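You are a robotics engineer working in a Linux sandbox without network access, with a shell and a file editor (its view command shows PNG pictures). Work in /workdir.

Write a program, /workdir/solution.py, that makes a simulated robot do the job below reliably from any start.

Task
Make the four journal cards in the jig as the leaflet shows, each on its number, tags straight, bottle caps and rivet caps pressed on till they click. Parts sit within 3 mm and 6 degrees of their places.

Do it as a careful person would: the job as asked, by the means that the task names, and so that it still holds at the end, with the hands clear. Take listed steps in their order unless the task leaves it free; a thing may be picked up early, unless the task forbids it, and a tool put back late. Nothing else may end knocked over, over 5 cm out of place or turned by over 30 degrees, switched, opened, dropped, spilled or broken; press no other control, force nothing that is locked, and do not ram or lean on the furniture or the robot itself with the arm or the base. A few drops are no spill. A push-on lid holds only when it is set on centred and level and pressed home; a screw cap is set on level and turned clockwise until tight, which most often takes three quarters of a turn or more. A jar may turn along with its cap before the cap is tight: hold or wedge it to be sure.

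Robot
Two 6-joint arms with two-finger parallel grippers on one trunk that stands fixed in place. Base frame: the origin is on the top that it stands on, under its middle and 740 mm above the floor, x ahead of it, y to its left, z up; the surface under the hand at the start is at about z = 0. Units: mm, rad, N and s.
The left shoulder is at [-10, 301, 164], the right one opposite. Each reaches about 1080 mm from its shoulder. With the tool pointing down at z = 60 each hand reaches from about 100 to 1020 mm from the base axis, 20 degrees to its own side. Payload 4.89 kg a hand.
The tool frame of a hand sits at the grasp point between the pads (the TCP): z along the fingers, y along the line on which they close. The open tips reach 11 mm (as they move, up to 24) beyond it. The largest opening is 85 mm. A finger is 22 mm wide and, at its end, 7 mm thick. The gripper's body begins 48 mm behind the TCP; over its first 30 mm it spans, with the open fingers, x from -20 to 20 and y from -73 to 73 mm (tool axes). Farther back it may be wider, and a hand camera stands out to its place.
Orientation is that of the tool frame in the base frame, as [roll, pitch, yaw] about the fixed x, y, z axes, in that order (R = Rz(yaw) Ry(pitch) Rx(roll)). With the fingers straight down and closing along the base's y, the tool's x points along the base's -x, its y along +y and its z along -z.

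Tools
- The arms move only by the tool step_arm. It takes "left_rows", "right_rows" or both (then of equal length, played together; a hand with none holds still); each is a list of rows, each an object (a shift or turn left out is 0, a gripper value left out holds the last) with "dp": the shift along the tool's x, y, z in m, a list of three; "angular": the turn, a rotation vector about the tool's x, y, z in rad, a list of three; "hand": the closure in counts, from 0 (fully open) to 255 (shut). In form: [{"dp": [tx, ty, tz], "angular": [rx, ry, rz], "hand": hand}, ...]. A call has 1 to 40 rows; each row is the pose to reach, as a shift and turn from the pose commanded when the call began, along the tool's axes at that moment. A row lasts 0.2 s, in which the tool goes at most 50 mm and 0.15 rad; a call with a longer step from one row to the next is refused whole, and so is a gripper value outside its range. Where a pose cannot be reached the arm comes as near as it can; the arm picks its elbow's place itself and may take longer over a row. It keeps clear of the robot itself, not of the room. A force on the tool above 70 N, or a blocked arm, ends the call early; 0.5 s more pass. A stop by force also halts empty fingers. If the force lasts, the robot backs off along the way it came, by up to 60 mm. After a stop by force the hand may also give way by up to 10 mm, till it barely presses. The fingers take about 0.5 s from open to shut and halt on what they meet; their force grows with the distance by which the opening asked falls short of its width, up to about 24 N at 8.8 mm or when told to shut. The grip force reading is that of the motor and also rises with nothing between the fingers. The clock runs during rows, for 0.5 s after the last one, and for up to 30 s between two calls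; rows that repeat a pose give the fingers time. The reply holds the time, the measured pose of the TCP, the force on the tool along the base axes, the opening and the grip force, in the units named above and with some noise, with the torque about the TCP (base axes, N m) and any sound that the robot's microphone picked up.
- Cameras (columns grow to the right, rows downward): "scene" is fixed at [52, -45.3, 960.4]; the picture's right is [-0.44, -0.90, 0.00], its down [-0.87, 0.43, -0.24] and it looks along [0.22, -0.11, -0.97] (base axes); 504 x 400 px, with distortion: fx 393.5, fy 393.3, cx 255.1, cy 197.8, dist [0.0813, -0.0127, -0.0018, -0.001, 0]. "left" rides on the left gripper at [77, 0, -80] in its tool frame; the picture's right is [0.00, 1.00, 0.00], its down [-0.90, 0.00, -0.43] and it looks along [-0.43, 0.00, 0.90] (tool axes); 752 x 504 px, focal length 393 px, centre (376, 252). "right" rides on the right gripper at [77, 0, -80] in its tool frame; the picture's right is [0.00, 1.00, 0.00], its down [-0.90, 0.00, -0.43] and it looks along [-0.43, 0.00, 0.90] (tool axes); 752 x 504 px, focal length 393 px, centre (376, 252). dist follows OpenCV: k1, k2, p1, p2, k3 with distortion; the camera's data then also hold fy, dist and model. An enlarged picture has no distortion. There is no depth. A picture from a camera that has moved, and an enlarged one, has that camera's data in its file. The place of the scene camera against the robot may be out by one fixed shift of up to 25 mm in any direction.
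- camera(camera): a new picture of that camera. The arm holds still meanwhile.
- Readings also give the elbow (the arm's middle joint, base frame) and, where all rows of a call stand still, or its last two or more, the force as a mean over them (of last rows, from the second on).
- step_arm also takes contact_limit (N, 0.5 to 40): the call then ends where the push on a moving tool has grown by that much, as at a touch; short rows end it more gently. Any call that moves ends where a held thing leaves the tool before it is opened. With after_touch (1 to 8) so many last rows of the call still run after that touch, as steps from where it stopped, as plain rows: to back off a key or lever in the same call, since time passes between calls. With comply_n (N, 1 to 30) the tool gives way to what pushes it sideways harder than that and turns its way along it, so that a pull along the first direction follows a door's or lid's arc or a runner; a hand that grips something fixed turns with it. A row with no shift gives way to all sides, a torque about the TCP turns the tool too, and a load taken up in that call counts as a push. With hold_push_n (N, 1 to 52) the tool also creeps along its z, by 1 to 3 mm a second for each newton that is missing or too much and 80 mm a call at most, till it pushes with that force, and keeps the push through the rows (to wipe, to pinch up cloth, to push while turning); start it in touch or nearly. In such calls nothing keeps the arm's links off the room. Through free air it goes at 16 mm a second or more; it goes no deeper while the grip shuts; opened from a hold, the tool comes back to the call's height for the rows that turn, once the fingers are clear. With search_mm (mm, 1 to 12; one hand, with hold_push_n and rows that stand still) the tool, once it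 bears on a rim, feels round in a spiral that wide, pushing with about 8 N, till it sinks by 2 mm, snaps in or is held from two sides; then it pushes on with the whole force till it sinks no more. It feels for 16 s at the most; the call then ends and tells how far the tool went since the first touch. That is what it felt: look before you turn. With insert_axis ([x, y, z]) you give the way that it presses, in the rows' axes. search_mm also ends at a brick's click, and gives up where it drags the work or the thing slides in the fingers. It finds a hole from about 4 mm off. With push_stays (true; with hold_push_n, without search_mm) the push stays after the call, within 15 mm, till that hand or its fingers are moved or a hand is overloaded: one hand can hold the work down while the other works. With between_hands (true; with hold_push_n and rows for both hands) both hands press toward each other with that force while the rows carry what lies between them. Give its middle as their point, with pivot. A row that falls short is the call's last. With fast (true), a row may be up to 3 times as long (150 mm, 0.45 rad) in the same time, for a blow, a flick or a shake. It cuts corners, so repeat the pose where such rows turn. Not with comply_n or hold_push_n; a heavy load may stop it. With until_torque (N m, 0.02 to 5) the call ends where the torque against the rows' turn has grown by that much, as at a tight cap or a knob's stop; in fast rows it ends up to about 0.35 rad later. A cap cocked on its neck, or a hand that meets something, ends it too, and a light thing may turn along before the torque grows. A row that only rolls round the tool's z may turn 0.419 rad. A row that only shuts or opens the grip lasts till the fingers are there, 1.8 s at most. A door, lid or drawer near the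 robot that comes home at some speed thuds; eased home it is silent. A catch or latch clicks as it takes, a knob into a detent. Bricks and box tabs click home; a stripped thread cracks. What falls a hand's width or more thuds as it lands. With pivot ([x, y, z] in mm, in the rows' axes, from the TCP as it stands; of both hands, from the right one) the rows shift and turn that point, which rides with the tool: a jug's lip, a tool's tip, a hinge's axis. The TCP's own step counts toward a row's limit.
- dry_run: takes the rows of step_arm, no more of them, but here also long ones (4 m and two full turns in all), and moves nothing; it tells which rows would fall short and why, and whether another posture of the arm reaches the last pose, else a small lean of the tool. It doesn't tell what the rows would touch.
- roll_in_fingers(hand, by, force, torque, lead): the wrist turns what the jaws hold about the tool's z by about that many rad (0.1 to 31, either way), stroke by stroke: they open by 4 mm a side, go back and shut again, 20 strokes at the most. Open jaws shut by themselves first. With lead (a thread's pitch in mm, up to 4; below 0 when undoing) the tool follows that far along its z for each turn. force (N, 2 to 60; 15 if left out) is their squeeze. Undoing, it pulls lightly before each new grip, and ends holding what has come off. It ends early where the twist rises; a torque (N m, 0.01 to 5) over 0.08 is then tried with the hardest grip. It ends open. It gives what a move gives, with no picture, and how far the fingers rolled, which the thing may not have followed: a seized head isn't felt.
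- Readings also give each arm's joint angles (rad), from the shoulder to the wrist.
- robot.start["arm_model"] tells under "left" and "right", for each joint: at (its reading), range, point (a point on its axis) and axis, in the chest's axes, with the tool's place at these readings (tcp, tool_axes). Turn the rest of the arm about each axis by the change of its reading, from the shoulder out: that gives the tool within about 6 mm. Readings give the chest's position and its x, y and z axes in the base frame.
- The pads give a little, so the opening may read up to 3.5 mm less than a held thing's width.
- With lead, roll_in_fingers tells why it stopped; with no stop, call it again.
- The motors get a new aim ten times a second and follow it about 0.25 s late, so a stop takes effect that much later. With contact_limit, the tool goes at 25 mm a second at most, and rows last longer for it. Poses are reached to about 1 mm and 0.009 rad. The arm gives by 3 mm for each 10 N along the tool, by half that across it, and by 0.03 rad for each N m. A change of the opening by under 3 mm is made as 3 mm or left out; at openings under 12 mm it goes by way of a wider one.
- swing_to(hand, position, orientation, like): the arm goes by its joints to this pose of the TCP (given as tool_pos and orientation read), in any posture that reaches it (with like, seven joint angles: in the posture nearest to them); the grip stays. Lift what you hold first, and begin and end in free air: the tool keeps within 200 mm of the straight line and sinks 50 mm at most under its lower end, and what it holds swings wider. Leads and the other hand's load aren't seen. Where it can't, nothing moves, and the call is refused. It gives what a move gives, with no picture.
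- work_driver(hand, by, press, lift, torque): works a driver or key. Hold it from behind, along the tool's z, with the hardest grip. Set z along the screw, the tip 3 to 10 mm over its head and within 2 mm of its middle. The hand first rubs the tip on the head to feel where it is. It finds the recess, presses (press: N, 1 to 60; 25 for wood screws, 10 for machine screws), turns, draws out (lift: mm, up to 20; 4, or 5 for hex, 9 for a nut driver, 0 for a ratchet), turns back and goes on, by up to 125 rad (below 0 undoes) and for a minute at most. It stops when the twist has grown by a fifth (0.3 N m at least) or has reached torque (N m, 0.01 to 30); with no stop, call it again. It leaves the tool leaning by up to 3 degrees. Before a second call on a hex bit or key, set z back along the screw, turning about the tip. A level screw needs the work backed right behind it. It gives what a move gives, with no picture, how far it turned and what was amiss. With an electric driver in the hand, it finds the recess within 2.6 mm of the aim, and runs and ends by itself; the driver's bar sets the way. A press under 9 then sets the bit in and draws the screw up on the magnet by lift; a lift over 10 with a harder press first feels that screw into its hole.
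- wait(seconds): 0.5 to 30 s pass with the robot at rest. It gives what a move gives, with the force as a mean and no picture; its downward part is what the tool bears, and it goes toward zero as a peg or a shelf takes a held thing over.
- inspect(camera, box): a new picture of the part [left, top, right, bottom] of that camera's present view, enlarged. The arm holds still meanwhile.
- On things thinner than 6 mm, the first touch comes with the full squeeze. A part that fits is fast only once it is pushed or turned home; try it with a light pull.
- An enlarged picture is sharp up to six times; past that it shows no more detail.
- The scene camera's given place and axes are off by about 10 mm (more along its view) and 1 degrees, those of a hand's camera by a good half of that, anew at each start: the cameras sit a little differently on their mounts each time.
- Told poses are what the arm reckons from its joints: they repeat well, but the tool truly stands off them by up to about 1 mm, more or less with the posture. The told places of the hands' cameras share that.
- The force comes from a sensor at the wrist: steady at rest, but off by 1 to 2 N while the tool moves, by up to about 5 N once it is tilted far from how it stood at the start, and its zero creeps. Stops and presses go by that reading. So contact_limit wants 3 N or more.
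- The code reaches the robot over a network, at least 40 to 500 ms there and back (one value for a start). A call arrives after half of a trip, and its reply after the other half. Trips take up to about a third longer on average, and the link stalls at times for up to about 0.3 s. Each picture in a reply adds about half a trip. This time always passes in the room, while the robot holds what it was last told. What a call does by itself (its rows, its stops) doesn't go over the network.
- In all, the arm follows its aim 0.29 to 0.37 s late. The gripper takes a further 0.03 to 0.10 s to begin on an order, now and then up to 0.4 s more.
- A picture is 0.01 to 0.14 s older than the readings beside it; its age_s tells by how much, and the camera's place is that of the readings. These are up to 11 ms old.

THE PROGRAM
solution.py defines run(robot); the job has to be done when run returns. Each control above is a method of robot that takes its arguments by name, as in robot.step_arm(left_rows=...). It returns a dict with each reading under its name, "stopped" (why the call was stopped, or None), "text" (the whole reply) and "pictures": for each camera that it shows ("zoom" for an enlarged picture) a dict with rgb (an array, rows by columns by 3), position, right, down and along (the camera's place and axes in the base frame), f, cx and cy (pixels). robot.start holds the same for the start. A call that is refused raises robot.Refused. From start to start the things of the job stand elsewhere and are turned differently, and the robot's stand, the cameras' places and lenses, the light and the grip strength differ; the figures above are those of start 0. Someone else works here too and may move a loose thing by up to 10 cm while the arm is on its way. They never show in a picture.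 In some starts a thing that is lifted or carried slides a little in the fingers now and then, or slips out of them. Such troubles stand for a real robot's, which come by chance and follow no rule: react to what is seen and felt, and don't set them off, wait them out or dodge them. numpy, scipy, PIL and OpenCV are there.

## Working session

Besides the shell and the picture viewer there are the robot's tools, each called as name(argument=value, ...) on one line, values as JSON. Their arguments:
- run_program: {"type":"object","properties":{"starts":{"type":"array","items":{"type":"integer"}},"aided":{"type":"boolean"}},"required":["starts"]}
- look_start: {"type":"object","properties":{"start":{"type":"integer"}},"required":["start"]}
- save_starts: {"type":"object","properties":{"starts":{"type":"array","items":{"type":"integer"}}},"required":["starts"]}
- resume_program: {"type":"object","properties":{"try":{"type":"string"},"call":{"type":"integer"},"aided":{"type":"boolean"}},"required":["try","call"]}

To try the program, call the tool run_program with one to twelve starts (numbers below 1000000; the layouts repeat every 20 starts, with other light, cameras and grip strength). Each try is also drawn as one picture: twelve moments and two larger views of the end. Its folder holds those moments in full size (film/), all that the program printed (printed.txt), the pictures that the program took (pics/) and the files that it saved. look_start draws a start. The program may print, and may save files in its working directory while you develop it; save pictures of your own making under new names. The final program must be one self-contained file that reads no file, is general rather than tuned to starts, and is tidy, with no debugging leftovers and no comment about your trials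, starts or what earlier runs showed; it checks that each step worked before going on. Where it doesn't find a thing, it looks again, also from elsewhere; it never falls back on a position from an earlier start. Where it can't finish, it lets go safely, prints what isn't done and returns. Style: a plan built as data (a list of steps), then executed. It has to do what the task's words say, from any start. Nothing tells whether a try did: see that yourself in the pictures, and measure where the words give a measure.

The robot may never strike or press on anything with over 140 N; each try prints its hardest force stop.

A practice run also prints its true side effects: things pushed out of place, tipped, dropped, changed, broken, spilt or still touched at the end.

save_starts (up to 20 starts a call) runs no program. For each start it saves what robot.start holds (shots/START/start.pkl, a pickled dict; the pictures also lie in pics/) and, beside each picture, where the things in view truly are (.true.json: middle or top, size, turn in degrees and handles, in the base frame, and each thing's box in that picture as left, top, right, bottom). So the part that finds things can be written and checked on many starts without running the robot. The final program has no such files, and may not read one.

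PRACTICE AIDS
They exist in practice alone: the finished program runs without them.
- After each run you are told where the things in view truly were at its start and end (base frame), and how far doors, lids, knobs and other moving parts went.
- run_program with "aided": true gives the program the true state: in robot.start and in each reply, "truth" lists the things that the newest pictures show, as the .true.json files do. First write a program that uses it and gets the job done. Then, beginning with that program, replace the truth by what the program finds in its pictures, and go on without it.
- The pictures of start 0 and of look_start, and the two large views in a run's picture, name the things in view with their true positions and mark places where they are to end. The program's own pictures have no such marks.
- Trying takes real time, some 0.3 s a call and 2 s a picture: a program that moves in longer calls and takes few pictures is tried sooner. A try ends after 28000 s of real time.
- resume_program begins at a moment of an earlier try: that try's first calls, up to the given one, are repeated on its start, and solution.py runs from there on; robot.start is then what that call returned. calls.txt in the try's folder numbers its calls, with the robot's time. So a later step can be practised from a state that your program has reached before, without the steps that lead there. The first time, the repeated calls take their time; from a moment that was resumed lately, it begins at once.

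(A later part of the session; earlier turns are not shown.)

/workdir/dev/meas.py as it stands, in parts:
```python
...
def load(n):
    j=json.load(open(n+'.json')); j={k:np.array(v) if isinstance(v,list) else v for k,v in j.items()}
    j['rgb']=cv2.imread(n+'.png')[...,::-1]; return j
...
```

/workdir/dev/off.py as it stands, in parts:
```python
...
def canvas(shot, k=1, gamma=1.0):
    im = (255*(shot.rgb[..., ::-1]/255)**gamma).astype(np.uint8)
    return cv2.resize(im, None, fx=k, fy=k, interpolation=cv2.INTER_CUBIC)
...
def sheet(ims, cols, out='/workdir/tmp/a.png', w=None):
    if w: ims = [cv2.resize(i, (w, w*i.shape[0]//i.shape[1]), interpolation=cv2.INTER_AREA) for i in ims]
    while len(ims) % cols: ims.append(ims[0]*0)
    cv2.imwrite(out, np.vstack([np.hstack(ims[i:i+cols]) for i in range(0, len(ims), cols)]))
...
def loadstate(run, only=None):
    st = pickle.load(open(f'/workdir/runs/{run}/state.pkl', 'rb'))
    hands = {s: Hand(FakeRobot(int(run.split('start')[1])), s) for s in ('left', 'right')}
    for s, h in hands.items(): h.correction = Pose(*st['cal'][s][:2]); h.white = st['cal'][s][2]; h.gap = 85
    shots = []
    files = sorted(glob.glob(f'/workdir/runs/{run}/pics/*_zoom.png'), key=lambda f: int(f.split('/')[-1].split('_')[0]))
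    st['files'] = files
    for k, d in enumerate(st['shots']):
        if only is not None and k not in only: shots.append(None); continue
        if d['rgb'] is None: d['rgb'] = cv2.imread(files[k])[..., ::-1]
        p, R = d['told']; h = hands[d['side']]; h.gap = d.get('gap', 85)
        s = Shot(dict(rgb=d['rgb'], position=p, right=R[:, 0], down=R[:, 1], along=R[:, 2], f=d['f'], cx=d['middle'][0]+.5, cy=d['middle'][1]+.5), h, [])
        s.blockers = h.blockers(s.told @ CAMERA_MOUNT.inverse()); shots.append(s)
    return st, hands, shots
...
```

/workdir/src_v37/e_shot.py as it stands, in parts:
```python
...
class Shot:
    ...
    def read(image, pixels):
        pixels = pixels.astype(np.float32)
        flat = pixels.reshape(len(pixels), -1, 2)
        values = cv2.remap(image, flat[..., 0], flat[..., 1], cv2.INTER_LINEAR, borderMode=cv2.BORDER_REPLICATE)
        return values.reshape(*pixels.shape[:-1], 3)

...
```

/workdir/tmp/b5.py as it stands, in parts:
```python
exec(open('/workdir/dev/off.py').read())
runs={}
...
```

View /workdir/tmp/a.png

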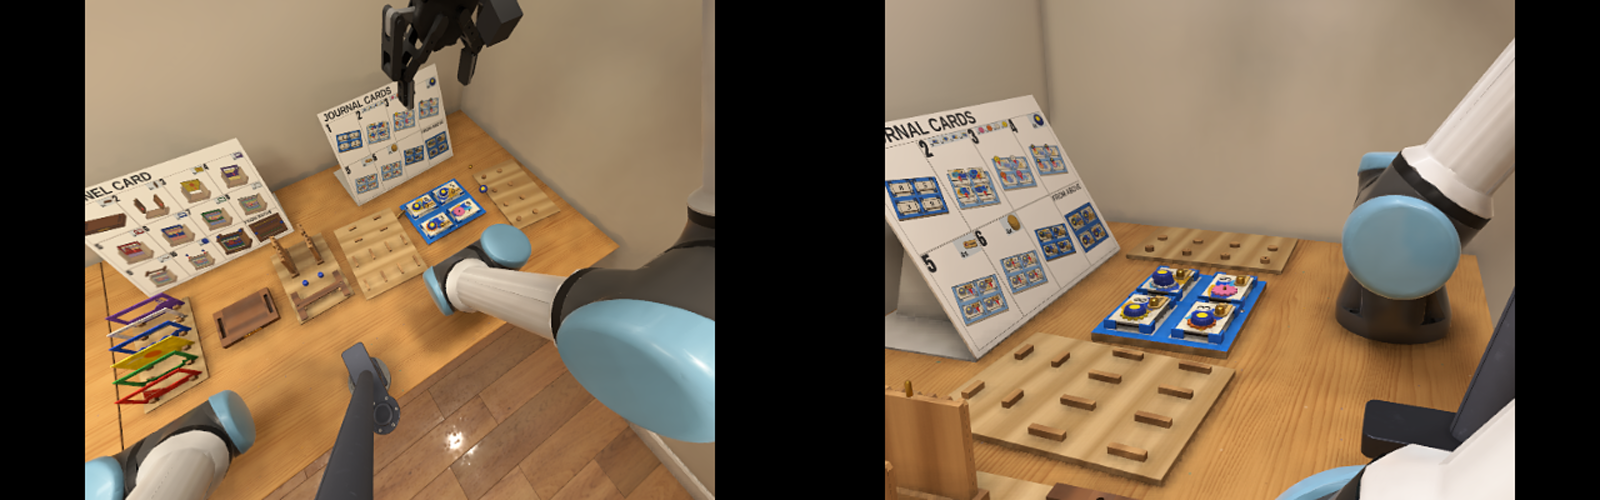

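```bash
cd /workdir && cat > dev/sh.py <<'E'
# sh.py RUN call_from call_to [cols] [w]: contact sheet of the shots
exec(open('/workdir/dev/off.py').read())
run,a,b=sys.argv[1],int(sys.argv[2]),int(sys.argv[3])
st=pickle.load(open(f'/workdir/runs/{run}/state.pkl','rb')); idx=[k for k,s in enumerate(st['shots']) if a<=s['n']<=b]
st,hands,shots=loadstate(run,idx); ims=[]
for k in idx:
    im=canvas(shots[k]); cv2.putText(im,str(k),(8,45),0,1.5,(0,255,255),3); ims.append(im)
sheet(ims,int(sys.argv[4]) if len(sys.argv)>4 else 4,w=int(sys.argv[5]) if len(sys.argv)>5 else 380)
E
python dev/sh.py 037_start128 333 360; cp tmp/a.png tmp/b.png; python dev/sh.py 037_start129 339 372
```

```text
(no output)
```

View /workdir/tmp/b.png

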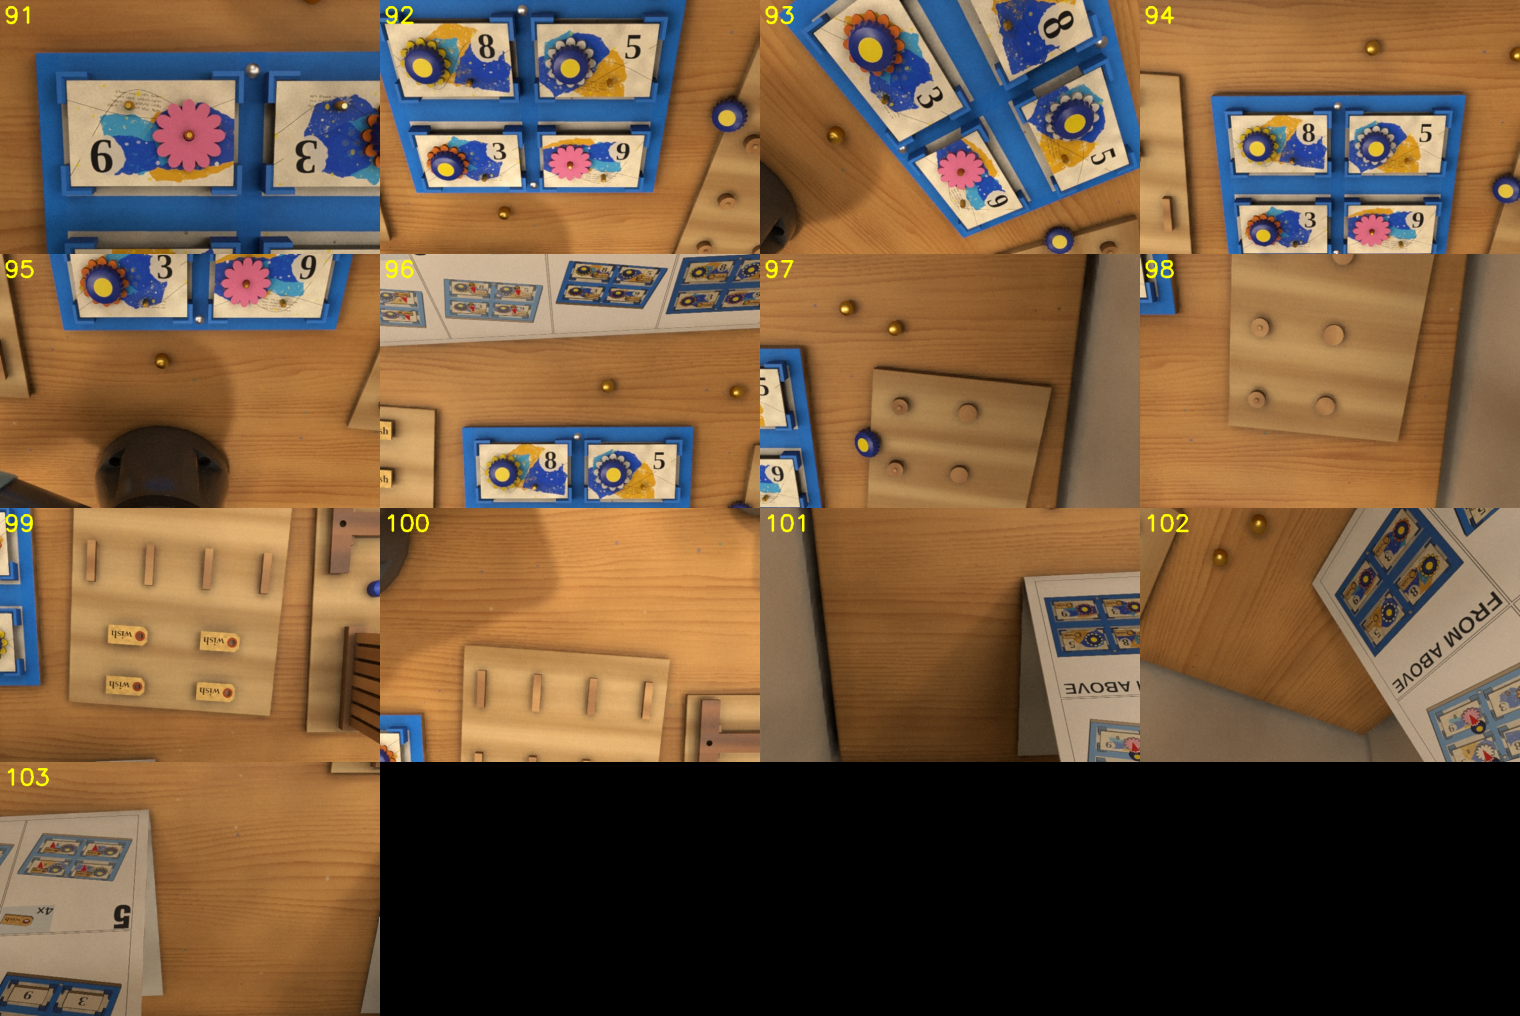

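View /workdir/tmp/a.png

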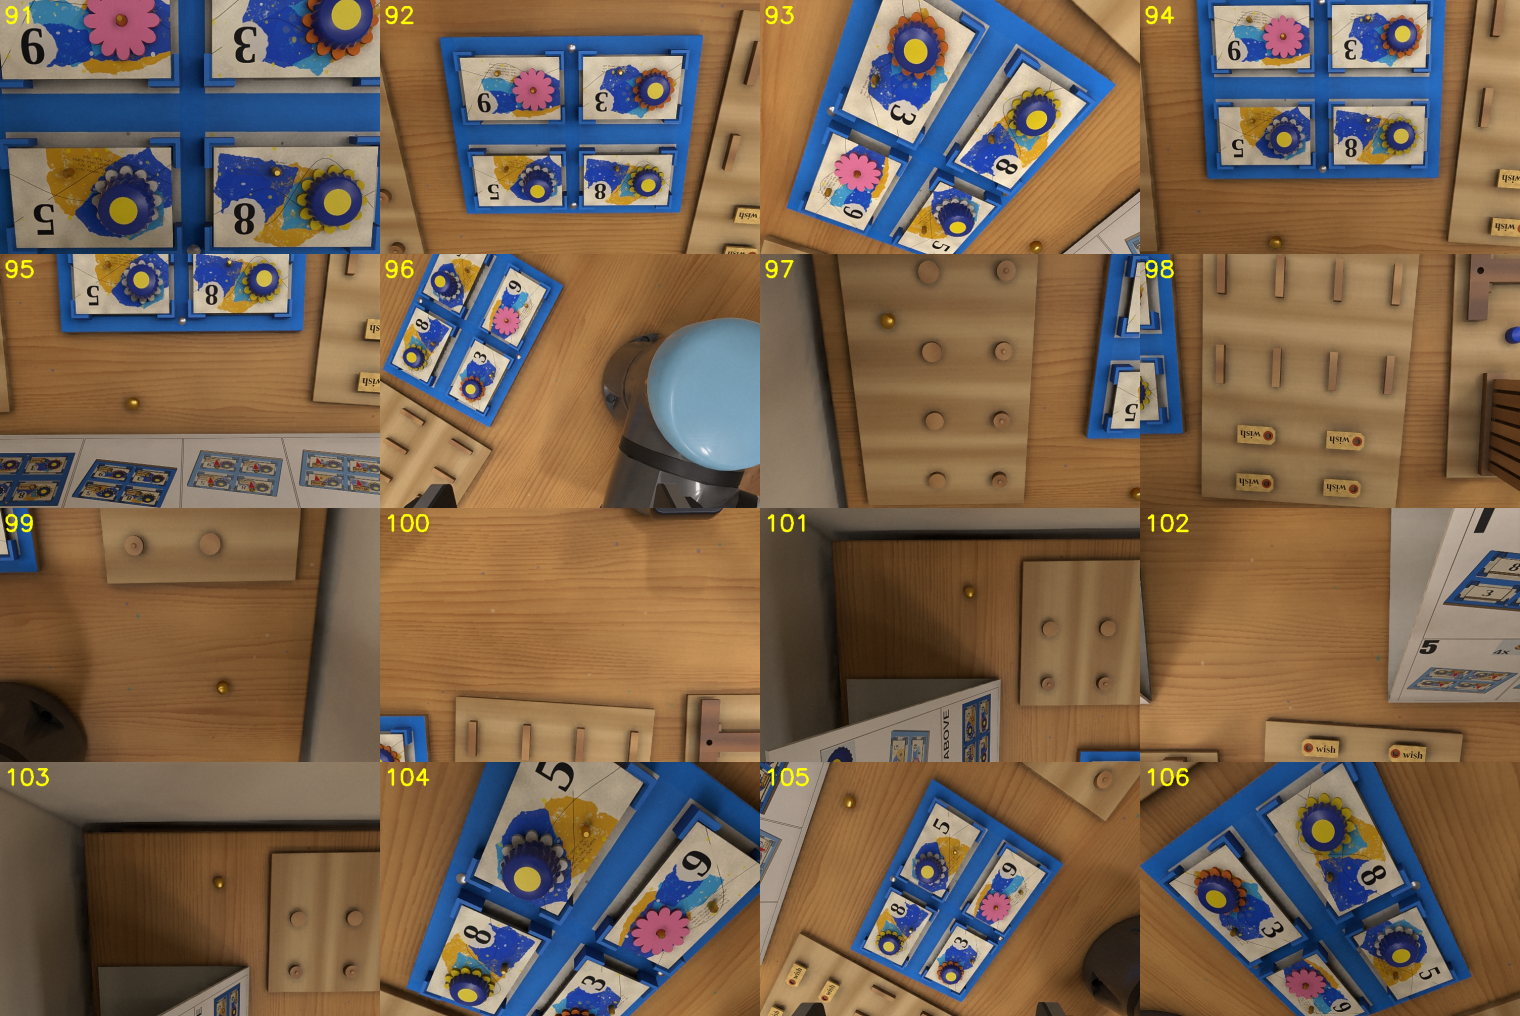

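```bash
cd /workdir && ls && wc -l src/*.py && cat build.sh && cat src/h_cell.py
```

```text
build.sh
dev
pics
runs
shots
solution.py
src
src_v33
src_v37
start0
tmp
xb.sh
   104 src/a_head.py
   140 src/b_kit.py
   115 src/c_kin.py
    51 src/d_room.py
   354 src/e_shot.py
   255 src/f_hand.py
   122 src/g_hold.py
   333 src/h_cell.py
   244 src/hh_plan.py
   342 src/i_work.py
  2060 total
#!/bin/bash
cd /workdir; if [ "$1" = final ]; then cat src/*.py > solution.py; else cat src/*.py dev/dbg.py > solution.py; [ -n "$1" ] && echo "INJECT = $1" >> solution.py; fi; python -c "import solution" && wc -l solution.py


# ---------------------------------------------------------------- the workplace

TABLE = block((-400, -2000, -200), (1500, 2000, 0))
MAST = [block((-50, -32, 0), (48, 32, 135)),
        Solid(Pose(np.array([-6.0, 0, 0]), rot([0, -0.1, 0])), (88, 88, 1000), True),
        block((-130, -100, 900), (105, 40, 1100))]
WORK = block((-400, -2000, -200), (1500, 2000, 46))
CLUTTER_HEIGHT = 125.0
WALL_GAP = 3.5          # between the table's edge and the wall
TILE = np.array([105.0, 130.0])
SIDE_STEPS = [(-62, 0, -25), (-35, 60, -25), (-35, -60, -25), (0, 70, -20), (0, -70, -20), (40, 0, -30), (0, 0, -110)]
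CALIBRATION_VIEWS = [(120, 300, 20), (60, 220, -20), (0, 300, 20), (0, 300, -20),      # heading, distance, aside
                     (-60, 220, 20), (-120, 300, -20), (-180, 220, 0)]


def corners(centre, half):
    return centre + np.array(list(itertools.product(*((-h, h) for h in np.broadcast_to(half, 2)), (0, 15))))


def frame(thing, pose=None):
    """Points that take in a thing with some room round it."""
    return (pose or thing.pose) @ corners(0, np.array(thing.kind.size[:2]) / 2 + 12)


class Cell:
    """The two hands and what is known of the things round them."""

    def __init__(self, robot):
        self.hands = [Hand(robot, 'right'), Hand(robot, 'left')]
        self.active = self.hands[0]
        self.tall = [*MAST, block((150, -2000, 0), (1500, 2000, CLUTTER_HEIGHT))]
        self.low = [TABLE]
        self.pockets = {}
        self.loose = []
        self.placed = {}
        self.stands = []
        self.tiles = []
        self.viewpoints = []

    # ---- getting about

    def solids(self, without=None):
        things = [*self.pockets.values(), *self.loose, *self.placed.values()]
        return self.low + [solid for thing in things if thing is not without for solid in solids_of(thing)]

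    def near(self, point, reach, without=None):
        return [solid for solid in self.solids(without)
                if np.hypot(*(solid.pose.p - point)[:2]) < reach + np.hypot(*solid.size[:2]) / 2]

    def cover(self, thing):
        """The solids that may hide a thing's edges."""
        return [solid for solid in self.near(thing.pose.p, thing.kind.radius + 15, thing)
                if solid.pose.p[2] + solid.size[2] > thing.pose.p[2] + 2.5]

    def obstacles(self, hand, solids=(WORK,), parked=True, margin=ARM_GAP):
        """What a hand has to avoid: the tall things, the other arm and these solids."""
        other, = (one for one in self.hands if one is not hand)
        return Obstacles([*self.tall, *solids], other.bulk(other.home if parked else other.pose, margin))

    def fly(self, hand, goal, gap=None):
        hand.rise()
        route = hand.route(goal, hand.gap if gap is None else gap, self.obstacles(hand, parked=False))
        if route is None:
            raise Trouble(f'the {hand.side} arm has no free way')
        hand.trail = [hand.aim] + route[2::4]
        hand.follow(route, gap)

    def park(self, hand):
        if hand.aim.apart(hand.home)[0] > 5:
            self.fly(hand, hand.home)

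    def travel(self, hand, goal, gap=None):
        if hand is not self.active:
            self.park(self.active)
            self.active = hand
        self.fly(hand, goal, gap)

    def vantages(self, hand, point, distance, wanted_aside=0):
        """Free poses from which a hand's camera faces a point, each with its cost and heading."""
        options = [(abs(lean + 8) / 20 + abs(aside - wanted_aside) / 15, heading,
                    vantage(pointing(heading * DEG, lean * DEG), point, distance, 17 * DEG, aside * DEG))
                   for heading in range(0, 360, 30) for lean in (0, -15, 15, 30) for aside in (0, -20, 20)]
        room = hand.clearance([pose for *_, pose in options], OPEN, self.obstacles(hand, margin=50)).min(axis=0)
        return [(cost + max(0, 50 - free) / 25, *rest) for (cost, *rest), free in zip(options, room) if free > 12]

    def look(self, point, half, distance):
        """A shot of the surroundings of a point, from a place that has not been used for it yet."""
        used = [eye for target, eye in self.viewpoints if np.linalg.norm(target - point) < 30]
        samples = np.vstack([corners(point, half * share)[::2] for share in (0.2, 0.6)])
        options = []
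        for hand in self.hands:
            for cost, heading, pose in self.vantages(hand, point, distance) if hand.aligned else ():
                repeats = sum(max(0, 1 - 2 * np.linalg.norm(pose @ CAMERA_MOUNT.p - eye) / distance) for eye in used)
                cost += 6 * hand.hidden(pose, samples, self.tall) + 5 * repeats + 0.5 * (heading % 180 != 0)
                options.append((cost + 0.2 * hand.effort(pose) + (hand is not self.active), hand, pose))
        if not options:
            raise Trouble('there is no free view')
        _, hand, pose = min(options, key=lambda option: option[0])
        self.viewpoints.append((point, pose @ CAMERA_MOUNT.p))
        self.travel(hand, pose, OPEN)
        shot = hand.shoot(corners(point, half))
        shot.blockers += self.tall
        return shot

    # ---- the first survey

    def survey(self):
        for hand in self.hands:
            hand.follow([hand.aim])
            self.park(hand)
        overview, jig = self.overview()
        self.find_walls(overview, jig)
        for hand in self.hands:
            self.align(hand, jig, overview)
        if not self.pockets:
            raise Trouble('the pockets of the jig cannot be made out')
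        self.find_back_wall()
        self.scan()
        self.find_boards()

    def overview(self):
        for hand, heading in itertools.product(self.hands, (0, 25, -25)):
            self.travel(hand, Pose(hand.home.p + [70, 0, 0], pointing(heading * DEG)), OPEN)
            shot = hand.shoot()
            pose = find_jig(shot)
            if pose is not None:
                return shot, Thing(POCKETS, pose)
        raise Trouble('the jig is nowhere to be seen')

    def find_walls(self, shot, jig):
        """Set out the side wall, the leaning leaflet with the wall behind it, and the clutter on the left."""
        x, y, _ = jig.pose.p
        wall, _ = find_border(shot, Pose.flat(400, y - 420, 0, -np.pi / 2), (220, 0), 500, False)
        side = Solid(wall @ Pose.flat(200 + WALL_GAP, 0, 0), (400, 3000, 1500))
        shot.blockers.append(side)
        edge, _ = find_border(shot, Pose.flat(x + 200, y, 0), (100, 150), LEAFLET_WIDTH, True)
        shot.blockers.pop()
        slope = Pose(np.zeros(3), rot([0, -LEAFLET_SLOPE, 0]))
        leaflet = Solid(edge @ slope @ Pose.flat(LEAFLET_LENGTH / 2, 0, -10), (LEAFLET_LENGTH, LEAFLET_WIDTH + 4, 10))
        back = edge.p[0] + LEAFLET_LENGTH * np.cos(LEAFLET_SLOPE)
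        self.tall = [*MAST, side, leaflet, block((back, -2000, 0), (1500, 2000, 1500)),
                     block((150, y + 400, 0), (back, 2000, CLUTTER_HEIGHT)),
                     block((edge.p[0] - 40, y + 410, 0), (back, 2000, 280))]
        xs = np.arange(x - 165, back - TILE[0] / 2, 2 * TILE[0])
        ys = np.linspace(wall.p[1] + TILE[1] - 10, y + 400 - TILE[1], 1 + int((y + 400 - wall.p[1]) / TILE[1] / 2))
        self.tiles = [np.array([min(u, edge.p[0] - 50) if abs(v - edge.p[1]) < 200 else u, v, 0])
                      for k, v in enumerate(ys) for u in xs[::(-1) ** k]]

    def find_back_wall(self):
        """Move the wall behind the leaflet back to where the table ends, if that shows beside the leaflet."""
        side, _, back = self.tall[len(MAST):][:3]
        guess = Pose.flat(back.pose.p[0] - back.size[0] / 2 + 20, side.pose.p[1] + side.size[0] / 2 + 41, 0)
        self.tiles.append(guess.p - [110, -40, 0])
        with suppress(Trouble):
            shot = self.look(guess.p - [45, 0, 0], 90, 430)
            shot.blockers.remove(back)
            end, contrast = find_border(shot, guess, (50, 0), 56, False)
            if contrast > 0.5:
                back.pose = back.pose.shifted([end.p[0] - guess.p[0] + 16, 0, 0])

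    def align(self, hand, jig, overview):
        """Calibrate a hand's camera on the empty jig; the first hand also reads the pockets' numbers."""
        shots, seen = [], Thing(POCKETS, jig.pose)
        for first in (0, 30):
            for heading, distance, aside in CALIBRATION_VIEWS:
                options = [(cost + abs(wrap(other - heading - first, 360)) / 20, pose)
                           for cost, other, pose in self.vantages(hand, jig.top, distance, aside)]
                with suppress(Trouble, ValueError):
                    self.travel(hand, min(options, key=lambda option: option[0])[1], OPEN)
                    shots.append(hand.shoot(corners(jig.top, (70, 95))))
            hand.aligned = min(align_camera(hand, shots, seen) for _ in range(3)) < 0.35
            if hand.aligned:
                break
        if not hand.aligned:
            return
        pockets = [Thing(POCKET, seen.pose @ Pose.flat(*place, 0)) for place in POCKET_PLACES]
        hand.white = np.median(np.vstack([tint(shot, pocket, 16) for shot in shots for pocket in pockets]), axis=0)
        if not self.pockets:
            jig.pose = seen.pose
            for pocket in pockets:
                clearest = max(shots, key=lambda shot: read_number(shot, pocket, *POCKET_DIGIT))
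                read_number(clearest, pocket, *POCKET_DIGIT)
                self.pockets[pocket.label] = pocket
            self.low += solids_of(Thing(PLATE, jig.pose.shifted(-PLATE.height * UP)))
        if hand is overview.hand:
            self.find_walls(overview, jig)

    def scan(self):
        """Look over the whole table for the parts as they are laid out."""
        shots = []
        for tile in self.tiles:
            with suppress(Trouble):
                shots.append((tile, self.look(tile, TILE + 50, 430)))
        for (kind, way), (tile, shot) in itertools.product(HANDLING.items(), shots):
            for part in spot(shot, kind, at_height(tile, way.lying), TILE + 5):
                if self.is_new(part, shot):
                    self.note(part)
                    part.rough = not way.stand
                    self.stands += [(kind, part.pose)] * bool(way.stand)
                    self.low += [Solid(part.pose @ Pose.flat(x, 0, -way.lying), (*size, way.lying), kind.round)
                                 for x, *size in way.stand]

    def find_boards(self):
        """Set out each board in the pose in which most of its stands come under the parts found."""
        yaws = np.arange(0, 360, 0.25) * DEG
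        for board, stands in STANDS.items():
            parts = [part for part in self.loose if part.kind in stands]
            pairs = np.array([(part.pose.p[:2], stand) for part in parts for stand in stands[part.kind]])
            if parts:
                middles = (pairs[:, 0] - np.exp(1j * yaws)[:, None, None] * pairs[:, 1]) @ [1, 1j]
                votes = np.exp(-np.abs(middles[:, None] - middles[..., None]) ** 2 / 9).sum(axis=2)
                best = np.unravel_index(votes.argmax(), votes.shape)
                pose = Pose.flat(middles[best].real, middles[best].imag, 0, yaws[best[0]])
                self.low += solids_of(Thing(board, pose))
                for part in parts:
                    part.pose = part.pose if part.kind.period else Pose(part.pose.p, pose.R)

    # ---- keeping track of the parts

    def is_new(self, part, shot):
        """Whether what a shot shows as a part is not some thing already known."""
        ray = (part.middle - shot.pose.p) / np.linalg.norm(part.middle - shot.pose.p)
        for other in [*self.loose, *self.placed.values()]:
            aside = np.linalg.norm(np.cross(other.middle - shot.pose.p, ray))
            if other.kind is part.kind and aside < part.kind.size[1] * (0.7 if other.label == part.label else 0.2):
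                return False
            if other.kind is CAP and part.kind is RIVET and aside < CAP.radius:
                return False
        return True

    def note(self, part):
        self.loose = [other for other in self.loose if part.label is None or str(other) != str(part)] + [part]

    def sightings(self, shot, kind, point, reach, close):
        """The parts that a shot shows round a point, each slid along the line of sight onto the things below it."""
        ways = [(z, False) for z in (2, 12, 22)] + [(z, True) for z in (8, 20) if close and kind is not RIVET]
        for (z, leaning), face in itertools.product(ways, kind.faces):
            for part in spot(shot, face, at_height(point, z), reach, leaning):
                ray = part.pose.p - shot.pose.p
                feet = part.pose.p + np.outer(np.arange(26, -1, -1) - part.pose.p[2], ray / ray[2])
                solids = Obstacles(self.near(part.pose.p, 60))
                yield replace(part, kind=kind, pose=Pose(feet[np.argmax(solids.distance(feet) < 0.5)], part.pose.R))

    def search(self, kind, label, origin, everywhere):
        """Look for a missing part round the place where it was last, and then maybe all over the table."""
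        origin = at_height(origin, 0)
        views = [(origin, 55, 240), (origin, 115, 380), (origin, 70, 280)]
        if everywhere:
            tiles = sorted(self.tiles, key=lambda tile: np.linalg.norm(tile - origin))
            views = 2 * (views + [(tile, TILE + 5, 430) for tile in tiles])
        refuted = []
        for point, reach, distance in views:
            with suppress(Trouble):
                shot = self.look(point, reach + kind.radius, distance)
                for part in self.sightings(shot, kind, point, reach, distance < 300):
                    checks = sum(np.hypot(*(part.pose.p - place)[:2]) < 12 for place in refuted)
                    if checks < 2 and part.label == label and self.is_new(part, shot):
                        refuted.append(part.pose.p)
                        if self.examine(part) and part.label == label and self.is_new(part, shot):
                            self.note(part)
                            return part
        return None

    def examine(self, part):
        """Look at a part from two sides to see how it lies; tells whether it is there."""
        self.viewpoints = []
        return self.locate(part, [self.look(part.middle, part.kind.radius + 22, 240) for _ in range(2)])

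    def view_twice(self, hand, thing, tool, gap=None):
        """Shots of a thing: from off to one side of a tool pose, if there is room, and then hovering over it."""
        hover = hovering(tool)
        sides = [hovering(hover @ Pose(np.array(offset, float))) for offset in SIDE_STEPS]
        room = hand.clearance(sides, gap or hand.gap, self.obstacles(hand)).min(axis=0)
        shots = []
        for pose in [sides[np.argmax(np.minimum(room, 8))]] * int(room.max() > 0) + [hover]:
            self.travel(hand, pose, gap)
            shots.append(hand.shoot(np.vstack([frame(thing), frame(hand.load, hand.carried)])
                                    if hand.load and pose is hover else frame(thing)))
        return shots

    def pin_down(self, thing, shots):
        """Fit a level thing from several starts, since its edges may run close to others; tells whether it shows."""
        shots, trials = [shot for shot in shots if len(shot.trace(thing, 0, 1)[0]) > 12], [(0.25, thing.pose)]
        for offset in ((0, 0), (1.2, 1.2), (1.2, -1.2), (-1.2, 1.2), (-1.2, -1.2)) if shots else ():
            thing.pose = trials[0][1] @ Pose.flat(*offset, 0)
            share = fit(thing, shots, LEVEL, 1 if any(offset) else 3, self.cover(thing))
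            trials.append((share - 0.03 * min(thing.pose.apart(trials[0][1])[0], 2.5) ** 2, thing.pose))
        share, thing.pose = max(trials, key=lambda trial: trial[0])
        return share > trials[0][0]

    def locate(self, part, shots):
        """Fit a part to shots, at whatever height and tilt it lies; tells whether it is there.

        Level poses on the known surfaces come first, and free ones have to fit clearly better.
        """
        kind, cover, foot = part.kind, self.cover(part), part.middle[2] - part.kind.height / 2
        resting = [[spun(yaw) @ kind.stance(tilt)] for tilt in kind.tilts
                   for yaw in np.arange(0, 360, 30 if 0 < tilt < np.pi else 360) * DEG]
        surfaces = {round(solid.pose.p[2] + solid.size[2], 1) for solid in self.near(part.middle, 12, part)}
        surfaces |= set() if part.rough else {round(foot, 1)}
        fixed = Obstacles([solid for solid in self.near(part.middle, 40, part) if solid.size[2] > CARD.height
                           and solid.size is not POST_SIZE])
        trials = [(z, resting, LEVEL) for z in sorted(surfaces, key=lambda z: abs(z - foot))]
        freer = (resting, UPRIGHT), (resting[:1] + LEANINGS, LOOSE)
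        trials += [(z, *free) for z in (foot, 6, 16, 28) for free in freer]
        merit, share, best = 0, 0, part
        for z, groups, slack in trials:
            if merit > (0.85 if slack is LEVEL else 0.66):
                break
            cell = (1.2 if kind is CARD else 0.6) * (1.4 if slack is LOOSE else 1)
            for face, stances, shot in itertools.product(kind.faces, groups, shots):
                (start, _), = seek(shot, face, at_height(part.middle, z), 14, cell, stances=stances)
                trial = Thing(face, start, part.label)
                if slack is not LEVEL and fit(trial, [shot], slack, 3.5, cover) < 0.4:
                    continue
                found, doubt = fit(trial, shots, slack, 2.5, cover, 0.5), 0.12 * (slack is not LEVEL)
                doubt += 0.1 * (kind is RIVET and not part.rough and abs(trial.pose.tilt - part.pose.tilt) > 1)
                buried = min(fixed.distance(trial.middle[None])[0] + 2.5, trial.middle[2] + 1) < kind.height / 2
                if found - doubt > merit and not buried and identify(trial, part, shots):
                    merit, share, best = found - doubt, found, trial
        if merit < 0.42:
            return False
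        freed = replace(best)
        if kind is not RIVET and fit(freed, shots, LOOSE, 2.5, cover, 0.5) > share + 0.07:
            best = freed
        if best.kind is kind.back:
            best.pose = best.pose @ Pose(kind.height * UP, rot([np.pi, 0, 0]))
        if kind.round and abs(np.cos(best.pose.tilt)) > 0.5:
            best.pose = best.pose.spun_toward(part.pose, kind.period)
        part.pose, part.label, part.rough = best.pose, best.label, False
        return True
```

```bash
cd /workdir && cat src/a_head.py src/b_kit.py src/g_hold.py
```

```text
"""Assemble four journal cards in their jig with a two-armed robot.

Lengths are in mm, angles in rad, forces in N; places are in the base frame.
"""
import itertools
from contextlib import suppress
from dataclasses import dataclass, field, replace

import cv2
import numpy as np
from scipy import ndimage, optimize
from scipy.sparse.csgraph import dijkstra
from scipy.spatial.distance import cdist
from scipy.spatial.transform import Rotation

UP = np.array([0.0, 0.0, 1.0])
DEG = np.pi / 180


class Trouble(Exception):
    """A step did not go as planned."""


class Dropped(Trouble):
    """A carried part has left the fingers."""


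class Missing(Trouble):
    """A part is nowhere to be seen."""


# ---------------------------------------------------------------- geometry

def rot(vector):
    return Rotation.from_rotvec(vector).as_matrix()


def rotvec(matrix):
    return Rotation.from_matrix(matrix).as_rotvec()


def turn(yaw):
    c, s = np.cos(yaw), np.sin(yaw)
    return np.array([[c, -s, 0.0], [s, c, 0.0], [0.0, 0.0, 1.0]])


def wrap(angle, period=2 * np.pi):
    return (angle + period / 2) % period - period / 2


def at_height(point, z):
    return np.array([point[0], point[1], z], float)


def spun(angle):
    return Pose.flat(0, 0, 0, angle)


def pointing(yaw, lean=0.0):
    """Tool axes for fingers down, the camera behind the heading yaw, leaning ahead."""
    return turn(yaw) @ rot([0, -lean, 0]) @ np.diag([-1.0, 1.0, -1.0])


@dataclass
class Pose:
    p: np.ndarray
    R: np.ndarray = field(default_factory=lambda: np.eye(3))

    @staticmethod
    def flat(x, y, z, yaw=0.0):
        return Pose(np.array([x, y, z], float), turn(yaw))

    @property
    def yaw(self):
        return np.arctan2(self.R[1, 0], self.R[0, 0])

    @property
    def tilt(self):
        return np.arccos(np.clip(self.R[2, 2], -1, 1))

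    def __matmul__(self, other):
        if isinstance(other, Pose):
            return Pose(self.p + self.R @ other.p, self.R @ other.R)
        return np.asarray(other, float) @ self.R.T + self.p

    def inverse(self):
        return Pose(-self.R.T @ self.p, self.R.T)

    def shifted(self, by):
        return Pose(self.p + by, self.R)

    def toward(self, other, share):
        return Pose(self.p + share * (other.p - self.p),
                    self.R @ rot(share * rotvec(self.R.T @ other.R)))

    def spun_toward(self, other, period):
        """This pose spun about its own z, by whole periods or freely if there is none, to be like another."""
        twist = other.R.T @ self.R
        spin = np.arctan2(twist[0, 1] - twist[1, 0], twist[0, 0] + twist[1, 1])
        return self @ spun(spin - wrap(spin, period) if period else spin)

    def apart(self, other):
        """Distance and angle to another pose."""
        return np.linalg.norm(other.p - self.p), np.linalg.norm(rotvec(self.R.T @ other.R))


# ---------------------------------------------------------------- the kit

def ring(radius, z, x=0.0, count=48):
    """Edge points (place, direction) anticlockwise round a level circle."""
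    angles = np.arange(count) * 2 * np.pi / count
    c, s = np.cos(angles), np.sin(angles)
    return np.stack([x + radius * c, radius * s, z + 0 * c, -s, c, 0 * c], axis=1)


def loop(corners, z, step):
    """Edge points along a level polygon whose corners run anticlockwise."""
    points = []
    corners = np.array(corners, float)
    for one, two in zip(corners, np.roll(corners, -1, axis=0)):
        length = np.linalg.norm(two - one)
        count = max(1, round(length / step))
        along = (two - one) / length
        points += [[*(one + (k + 0.5) / count * (two - one)), z, *along, 0] for k in range(count)]
    return np.array(points)


def petals(z):
    """Edge points round a daisy's twelve petals."""
    t = np.linspace(-80, 80, 11) * DEG
    place = np.stack([14.2 + 4.8 * np.cos(t), 3.33 * np.sin(t), z + 0 * t], axis=1)
    along = np.stack([-4.8 * np.sin(t), 3.33 * np.cos(t), 0 * t], axis=1)
    along /= np.linalg.norm(along, axis=1, keepdims=True)
    return np.vstack([np.hstack([place @ turn(a).T, along @ turn(a).T]) for a in np.arange(12) * 30 * DEG])


@dataclass(eq=False)
class Kind:
    """The shape of a sort of thing; its frame sits in the middle of its foot."""
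    name: str
    size: tuple
    marks: np.ndarray       # edges on its top
    rims: np.ndarray        # stacked outlines, of which the outermost one shows
    period: float           # the turn after which its edges look the same; 0 if round
    round: bool = False
    tilts: tuple = (0.0,)   # at which it can rest on a level surface
    back: 'Kind' = None     # how it looks upside down, if it can also rest that way

    @property
    def faces(self):
        return [self, self.back] if self.back else [self]

    @property
    def restings(self):
        return self.tilts + (np.pi,) * bool(self.back)

    @property
    def radius(self):
        return self.size[0] / 2 if self.round else np.hypot(*self.size[:2]) / 2

    @property
    def height(self):
        return self.size[2]

    def stance(self, tilt):
        """Its pose when it is tilted by this angle and rests with its middle over the origin."""
        axes = rot([0, tilt, 0])
        return Pose(-np.array([axes[0, 2] * self.height / 2, 0, (self.rims[..., :3] @ axes[2]).min()]), axes)


def slab(name, size, step=2.0, corners=None, marks=(), period=np.pi):
    x, y, z = size[0] / 2, size[1] / 2, size[2]
    corners = corners or [(x, y), (-x, y), (-x, -y), (x, -y)]
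    top = loop(corners, z, step)
    return Kind(name, size, np.vstack([top, *marks]), np.array([top, loop(corners, 0, step)]), period)


def lathed(name, size, profile, marks, tilts=(0.0,)):
    rims = np.array([ring(r, z) for r, z in profile])
    return Kind(name, size, marks, rims, 0, True, tilts)


TAG_HOLE = -12.0
PLATE = slab('jig', (236, 180, 12), 4)
POCKET = slab('pocket', (70, 40, 8))
REST = slab('card rest', (208, 268, 9), 4)
BOARD = slab('daisy board', (171, 270, 9), 4)
CARD = slab('card', (88, 56, 3))
TAG = slab('tag', (38, 18, 3), 1, [(19, 9), (-15, 9), (-19, 5), (-19, -5), (-15, -9), (19, -9)],
           [ring(5, 3, TAG_HOLE, 24), ring(3, 3, TAG_HOLE, 16)], 2 * np.pi)
DAISY = Kind('daisy', (38, 38, 3), np.vstack([petals(3), ring(3, 3, count=16)]),
             np.array([petals(3), petals(0)]), 30 * DEG, True)
CAP_PROFILE = [(14.6, 0), (14.5, 2.5), (13.6, 5.8), (12.7, 7.3), (10.5, 7.9)]
CAP = lathed('bottle cap', (29, 29, 8), CAP_PROFILE, ring(7.1, 8.4))
CAP.back = lathed(CAP.name, CAP.size, [(r, 8 - z) for r, z in CAP_PROFILE],
                  np.vstack([ring(14.4, 8), ring(3.5, 8, count=20)]))
TAG.back = replace(TAG)
RIVET = lathed('rivet cap', (13, 13, 10), [(6.5, 0), (6.5, 7), (5.5, 9), (3, 10)],
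               np.empty((0, 6)), (0.0, np.pi / 2, np.pi / 2 + np.arctan(0.5), np.pi))

STANDS = {REST: {CARD: list(itertools.product((-56, 56), (-92.5, -6.5))),
                 TAG: list(itertools.product((-45, 45), (61.5, 111.5)))},
          BOARD: {DAISY: [(-58, y) for y in (-102, -34, 34, 102)],
                  CAP: [(8, y) for y in (-102, -34, 34, 102)]}}
POCKET_PLACES = [(-55, 46), (55, 46), (-55, -46), (55, -46)]
POCKETS = Kind('pockets', (180, 132, 8), np.vstack([POCKET.marks + [x, y, 0, 0, 0, 0] for x, y in POCKET_PLACES]),
               np.hstack([POCKET.rims + [x, y, 0, 0, 0, 0] for x, y in POCKET_PLACES]), np.pi)
DAISY_POST, TAG_POST = (-20.0, 0.0), (11.0, -15.0)
POST_SIZE = (5, 5, 8)
GUIDE_HEIGHT = 13.0
LEAFLET_WIDTH, LEAFLET_LENGTH, LEAFLET_SLOPE = 420.0, 297.0, 57 * DEG

POCKET_DIGIT, CARD_DIGIT = ((0, 0), (7.25, 11.35)), ((27, 11.7), (5.45, 8.7))
DIGITS = {
    3: '+#####+. #+..###. #....##+ ....+##+ ....###. ..####.. '
       '...+###. .....### .....### #....### #...+##+ ######+.',
    5: '+######. +######. +#...... ++...... +#...... +######. '
       '.....### .....### .....### #....### #...+##+ ######+.',
    8: '.+####+. +##..##+ ###..### ###..### +##..##+ .+####+. '
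       '+##..##. ###..### ##+..+## ##+..### ###..### .#####+.',
    9: '.+####.. +##..##. ###..### ###..### ###..### ###..### '
       '.####### .....### .....### ++...##+ ++..+##. +####+..'}
DAISY_COLOURS = {'white': (1.0, 1.0, 1.0), 'yellow': (1.0, 0.85, 0.15),
                 'orange': (1.0, 0.47, 0.12), 'pink': (1.0, 0.48, 0.65)}


@dataclass(eq=False)
class Thing:
    kind: Kind
    pose: Pose
    label: object = None    # a card's or pocket's number, a daisy's colour
    rough: bool = False     # whether its height and tilt are mere guesses
    put_off: int = 0        # how often it could not be got at

    def __str__(self):
        return self.kind.name if self.label is None else f'{self.kind.name} {self.label}'

    @property
    def top(self):
        return self.pose @ [0, 0, self.kind.height]

    @property
    def middle(self):
        return self.pose @ [0, 0, self.kind.height / 2]


# ---------------------------------------------------------------- ways to hold a part

@dataclass
class Handling:
    """How a kind of part is held and fitted; heights count from its foot."""
    width: float            # between the pads
    plays: tuple            # by how much more they open to come down over it, the best first
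    squeeze: float          # by how much less they are told to open when they hold it
    headings: tuple         # of the hand against the part, in degrees
    pitch: int              # the step, in degrees, by which the part may be spun
    span: float             # half the length along which the pads have to bear
    bearing: tuple          # the heights at which they can bear
    depths: tuple           # to which the fingertips may go, the best first
    lying: float            # the foot's height where the part is laid out
    stand: list             # what it lies on there: rails or a peg, each as x, length and width
    lead: float             # how far above its seat it first meets the posts or guides
    engaged: float          # how far above its seat it is safe to let go
    loose: float = 0.0      # how far above its seat it rests till it is pressed on
    places: tuple = (0,)    # where along its x it may be held, the best first
    room: float = 0.0       # for the fingertips below its seat
    tipped: tuple = ()      # the tilts at which it is set down on its way back to upright
    detour: float = 12.0    # the cost of laying it down on the way
    loyalty: float = 0.5    # the worth of seating it turned just as it was laid out
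    awkward: float = 30.0   # the cost of a grasp from which on dragging it clear is considered

    @property
    def spins(self):
        return [spun(angle * DEG) for angle in range(0, 360, self.pitch)]


HANDLING = {
    CARD: Handling(56, (12, 6), 4.5, (0, 180), 360, 5, (2.5,), (-3.5, 0, -6, 1), 17, [(-28, 8, 38), (28, 8, 38)],
                   5, 3.5, places=(0, -15, 15, -31, 31), room=7),
    DAISY: Handling(36.9, (10, 5), 4.5, (15,), 30, 4.9, (2.5,), (-2.6, -4, 0, -6, 1), 17, [(0, 16, 16)],
                    8, 5.5, loyalty=3),
    CAP: Handling(29, (10, 5), 4.5, (0,), 30, 0, (2.2,), (-1.8, -4, 0, 1), 15, [(0, 18, 18)],
                  5, 3.8, 1.3, tipped=(60 * DEG, 66 * DEG), loyalty=2),
    TAG: Handling(18, (10, 5), 4.5, (0, 180), 360, 3, (0.5, 2.5), (-2.6, -4, 0, -6, 1), 17, [(0, 26, 8)],
                  8, 5.5, places=(-6, 3, 13, -12), tipped=(74 * DEG,)),
    RIVET: Handling(13, (8,), 8, (0,), 10, 0, (0, 2, 4, 6.5), (0,), 4, [],
                    5, 3.8, 1.9, tipped=(np.pi / 2, 22 * DEG), detour=5, awkward=14)}
LEANS = np.array([0, 6, 12, 18, 24, 30, 37, 45, 53, 60]) * DEG
FLATTEST = 76 * DEG     # lean of a hand that sets a part down
TILT_COST = 20.0        # of leaving a part tilted by one radian
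LIFT, HOVER = 9.0, 82.0


@dataclass(eq=False)
class Hold:
    tool: Pose              # in the part's frame
    before: float           # the part's tilt where it is picked up
    after: float            # and where it is set down
    grounded: bool          # whether the fingertips go down to the surface that it lies on
    cost: float
    width: float = 0.0      # of the part between the pads
    opening: float = 0.0    # of the fingers as they come down
    spin: float = 0.0       # of the tool round the part's axis, from the plane in which the part tips


def hovering(tool):
    """The pose, straight back from this one, in which the fingers clear all the parts."""
    return tool.shifted(tool.R[:, 2] * min(0, tool.p[2] - HOVER) / -tool.R[2, 2])


def tips_below(tool, width, level):
    """How far the fingertips reach below a level."""
    return level - (tool @ [[side * PAD_WIDTH / 2, 0, tip_reach(width)] for side in (-1, 1)])[:, 2].min()


def purchase(way, tool, span):
    """How far from their edges the pads bear on a part."""
    points = tool.inverse() @ [[(x, 0, z) for x in (-span, span)] for z in way.bearing]
    inside = np.minimum(tip_reach(way.width) - points[..., 2], (PAD_WIDTH / 2 - np.abs(points[..., 0])) / 1.5)
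    return inside.min(axis=1).max()


def shifts_of(kind, before, after, lean, depth):
    """The holds that differ only in where along the pads' ends the part sits."""
    way, holds = HANDLING[kind], []
    for shift in np.arange(-14.0, 15):
        axes = pointing(0, -lean if before else lean)
        tool = Pose([shift, 0, 0] - tip_reach(way.width) * axes[:, 2], axes)
        tool = kind.stance(before).inverse() @ tool.shifted(tips_below(tool, way.width, depth) * UP)
        grip, down = purchase(way, tool, way.span * (after == before)), kind.stance(after) @ tool
        drop = max(0, tips_below(down, way.width, 0)) if after != before else 0
        steepest = max(lean, np.pi - down.tilt)
        if grip > 0.4 and drop < 5 and steepest < FLATTEST:
            cost = steepest / DEG / 6 + 1.5 * max(0, 3.5 - grip) ** 2 - 0.05 * grip + 0.02 * abs(shift)
            holds.append(Hold(tool, before, after, depth >= 0, cost + 0.3 * drop ** 2 + TILT_COST * after))
    return holds


def variants(kind, hold):
    """A hold from all sides, at all places along the part, and with the fingers more or less open."""
    way, tipping = HANDLING[kind], hold.after != hold.before
    grips = [(way.width, place, heading * DEG, 3 * (place != way.places[0]) + abs(place - way.places[0]) / 15)
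             for place in way.places for heading in way.headings]
    if kind is TAG and not tipping:
        grips += [(TAG.size[0], 0, (heading + skew) * DEG, 5 + abs(skew) / 2)
                  for heading in (90, 270) for skew in (0, 10, -10)]
    for (width, place, heading, cost), mirror, play in itertools.product(grips, (0, np.pi), way.plays):
        pads = Pose.flat(0, 0, tip_reach(way.width) - tip_reach(width), mirror)
        yield replace(hold, tool=Pose.flat(place, 0, 0, heading) @ hold.tool @ pads, spin=heading * tipping,
                      width=width, opening=width + play, cost=hold.cost + cost + 2 * (play < way.plays[0]))


def holds_of(kind):
    """The ways to hold a part, the best first; those that tip it toward upright come before those that do not."""
    way, holds = HANDLING[kind], []
    for before, lean, (rank, depth) in itertools.product(kind.restings, LEANS, enumerate(way.depths)):
        for after in {min(before, tilt) for tilt in (before, *way.tipped)}:
            shifts = shifts_of(kind, before, after, lean, depth)
            if shifts:
                best = min(range(len(shifts)), key=lambda k: shifts[k].cost)
                for hold in shifts[best::-2] if kind is RIVET and not before else [shifts[best]]:
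                    holds += variants(kind, replace(hold, cost=hold.cost + 1.2 * rank))
    return sorted(holds, key=lambda hold: hold.cost)


HOLDS = {kind: holds_of(kind) for kind in HANDLING}
```

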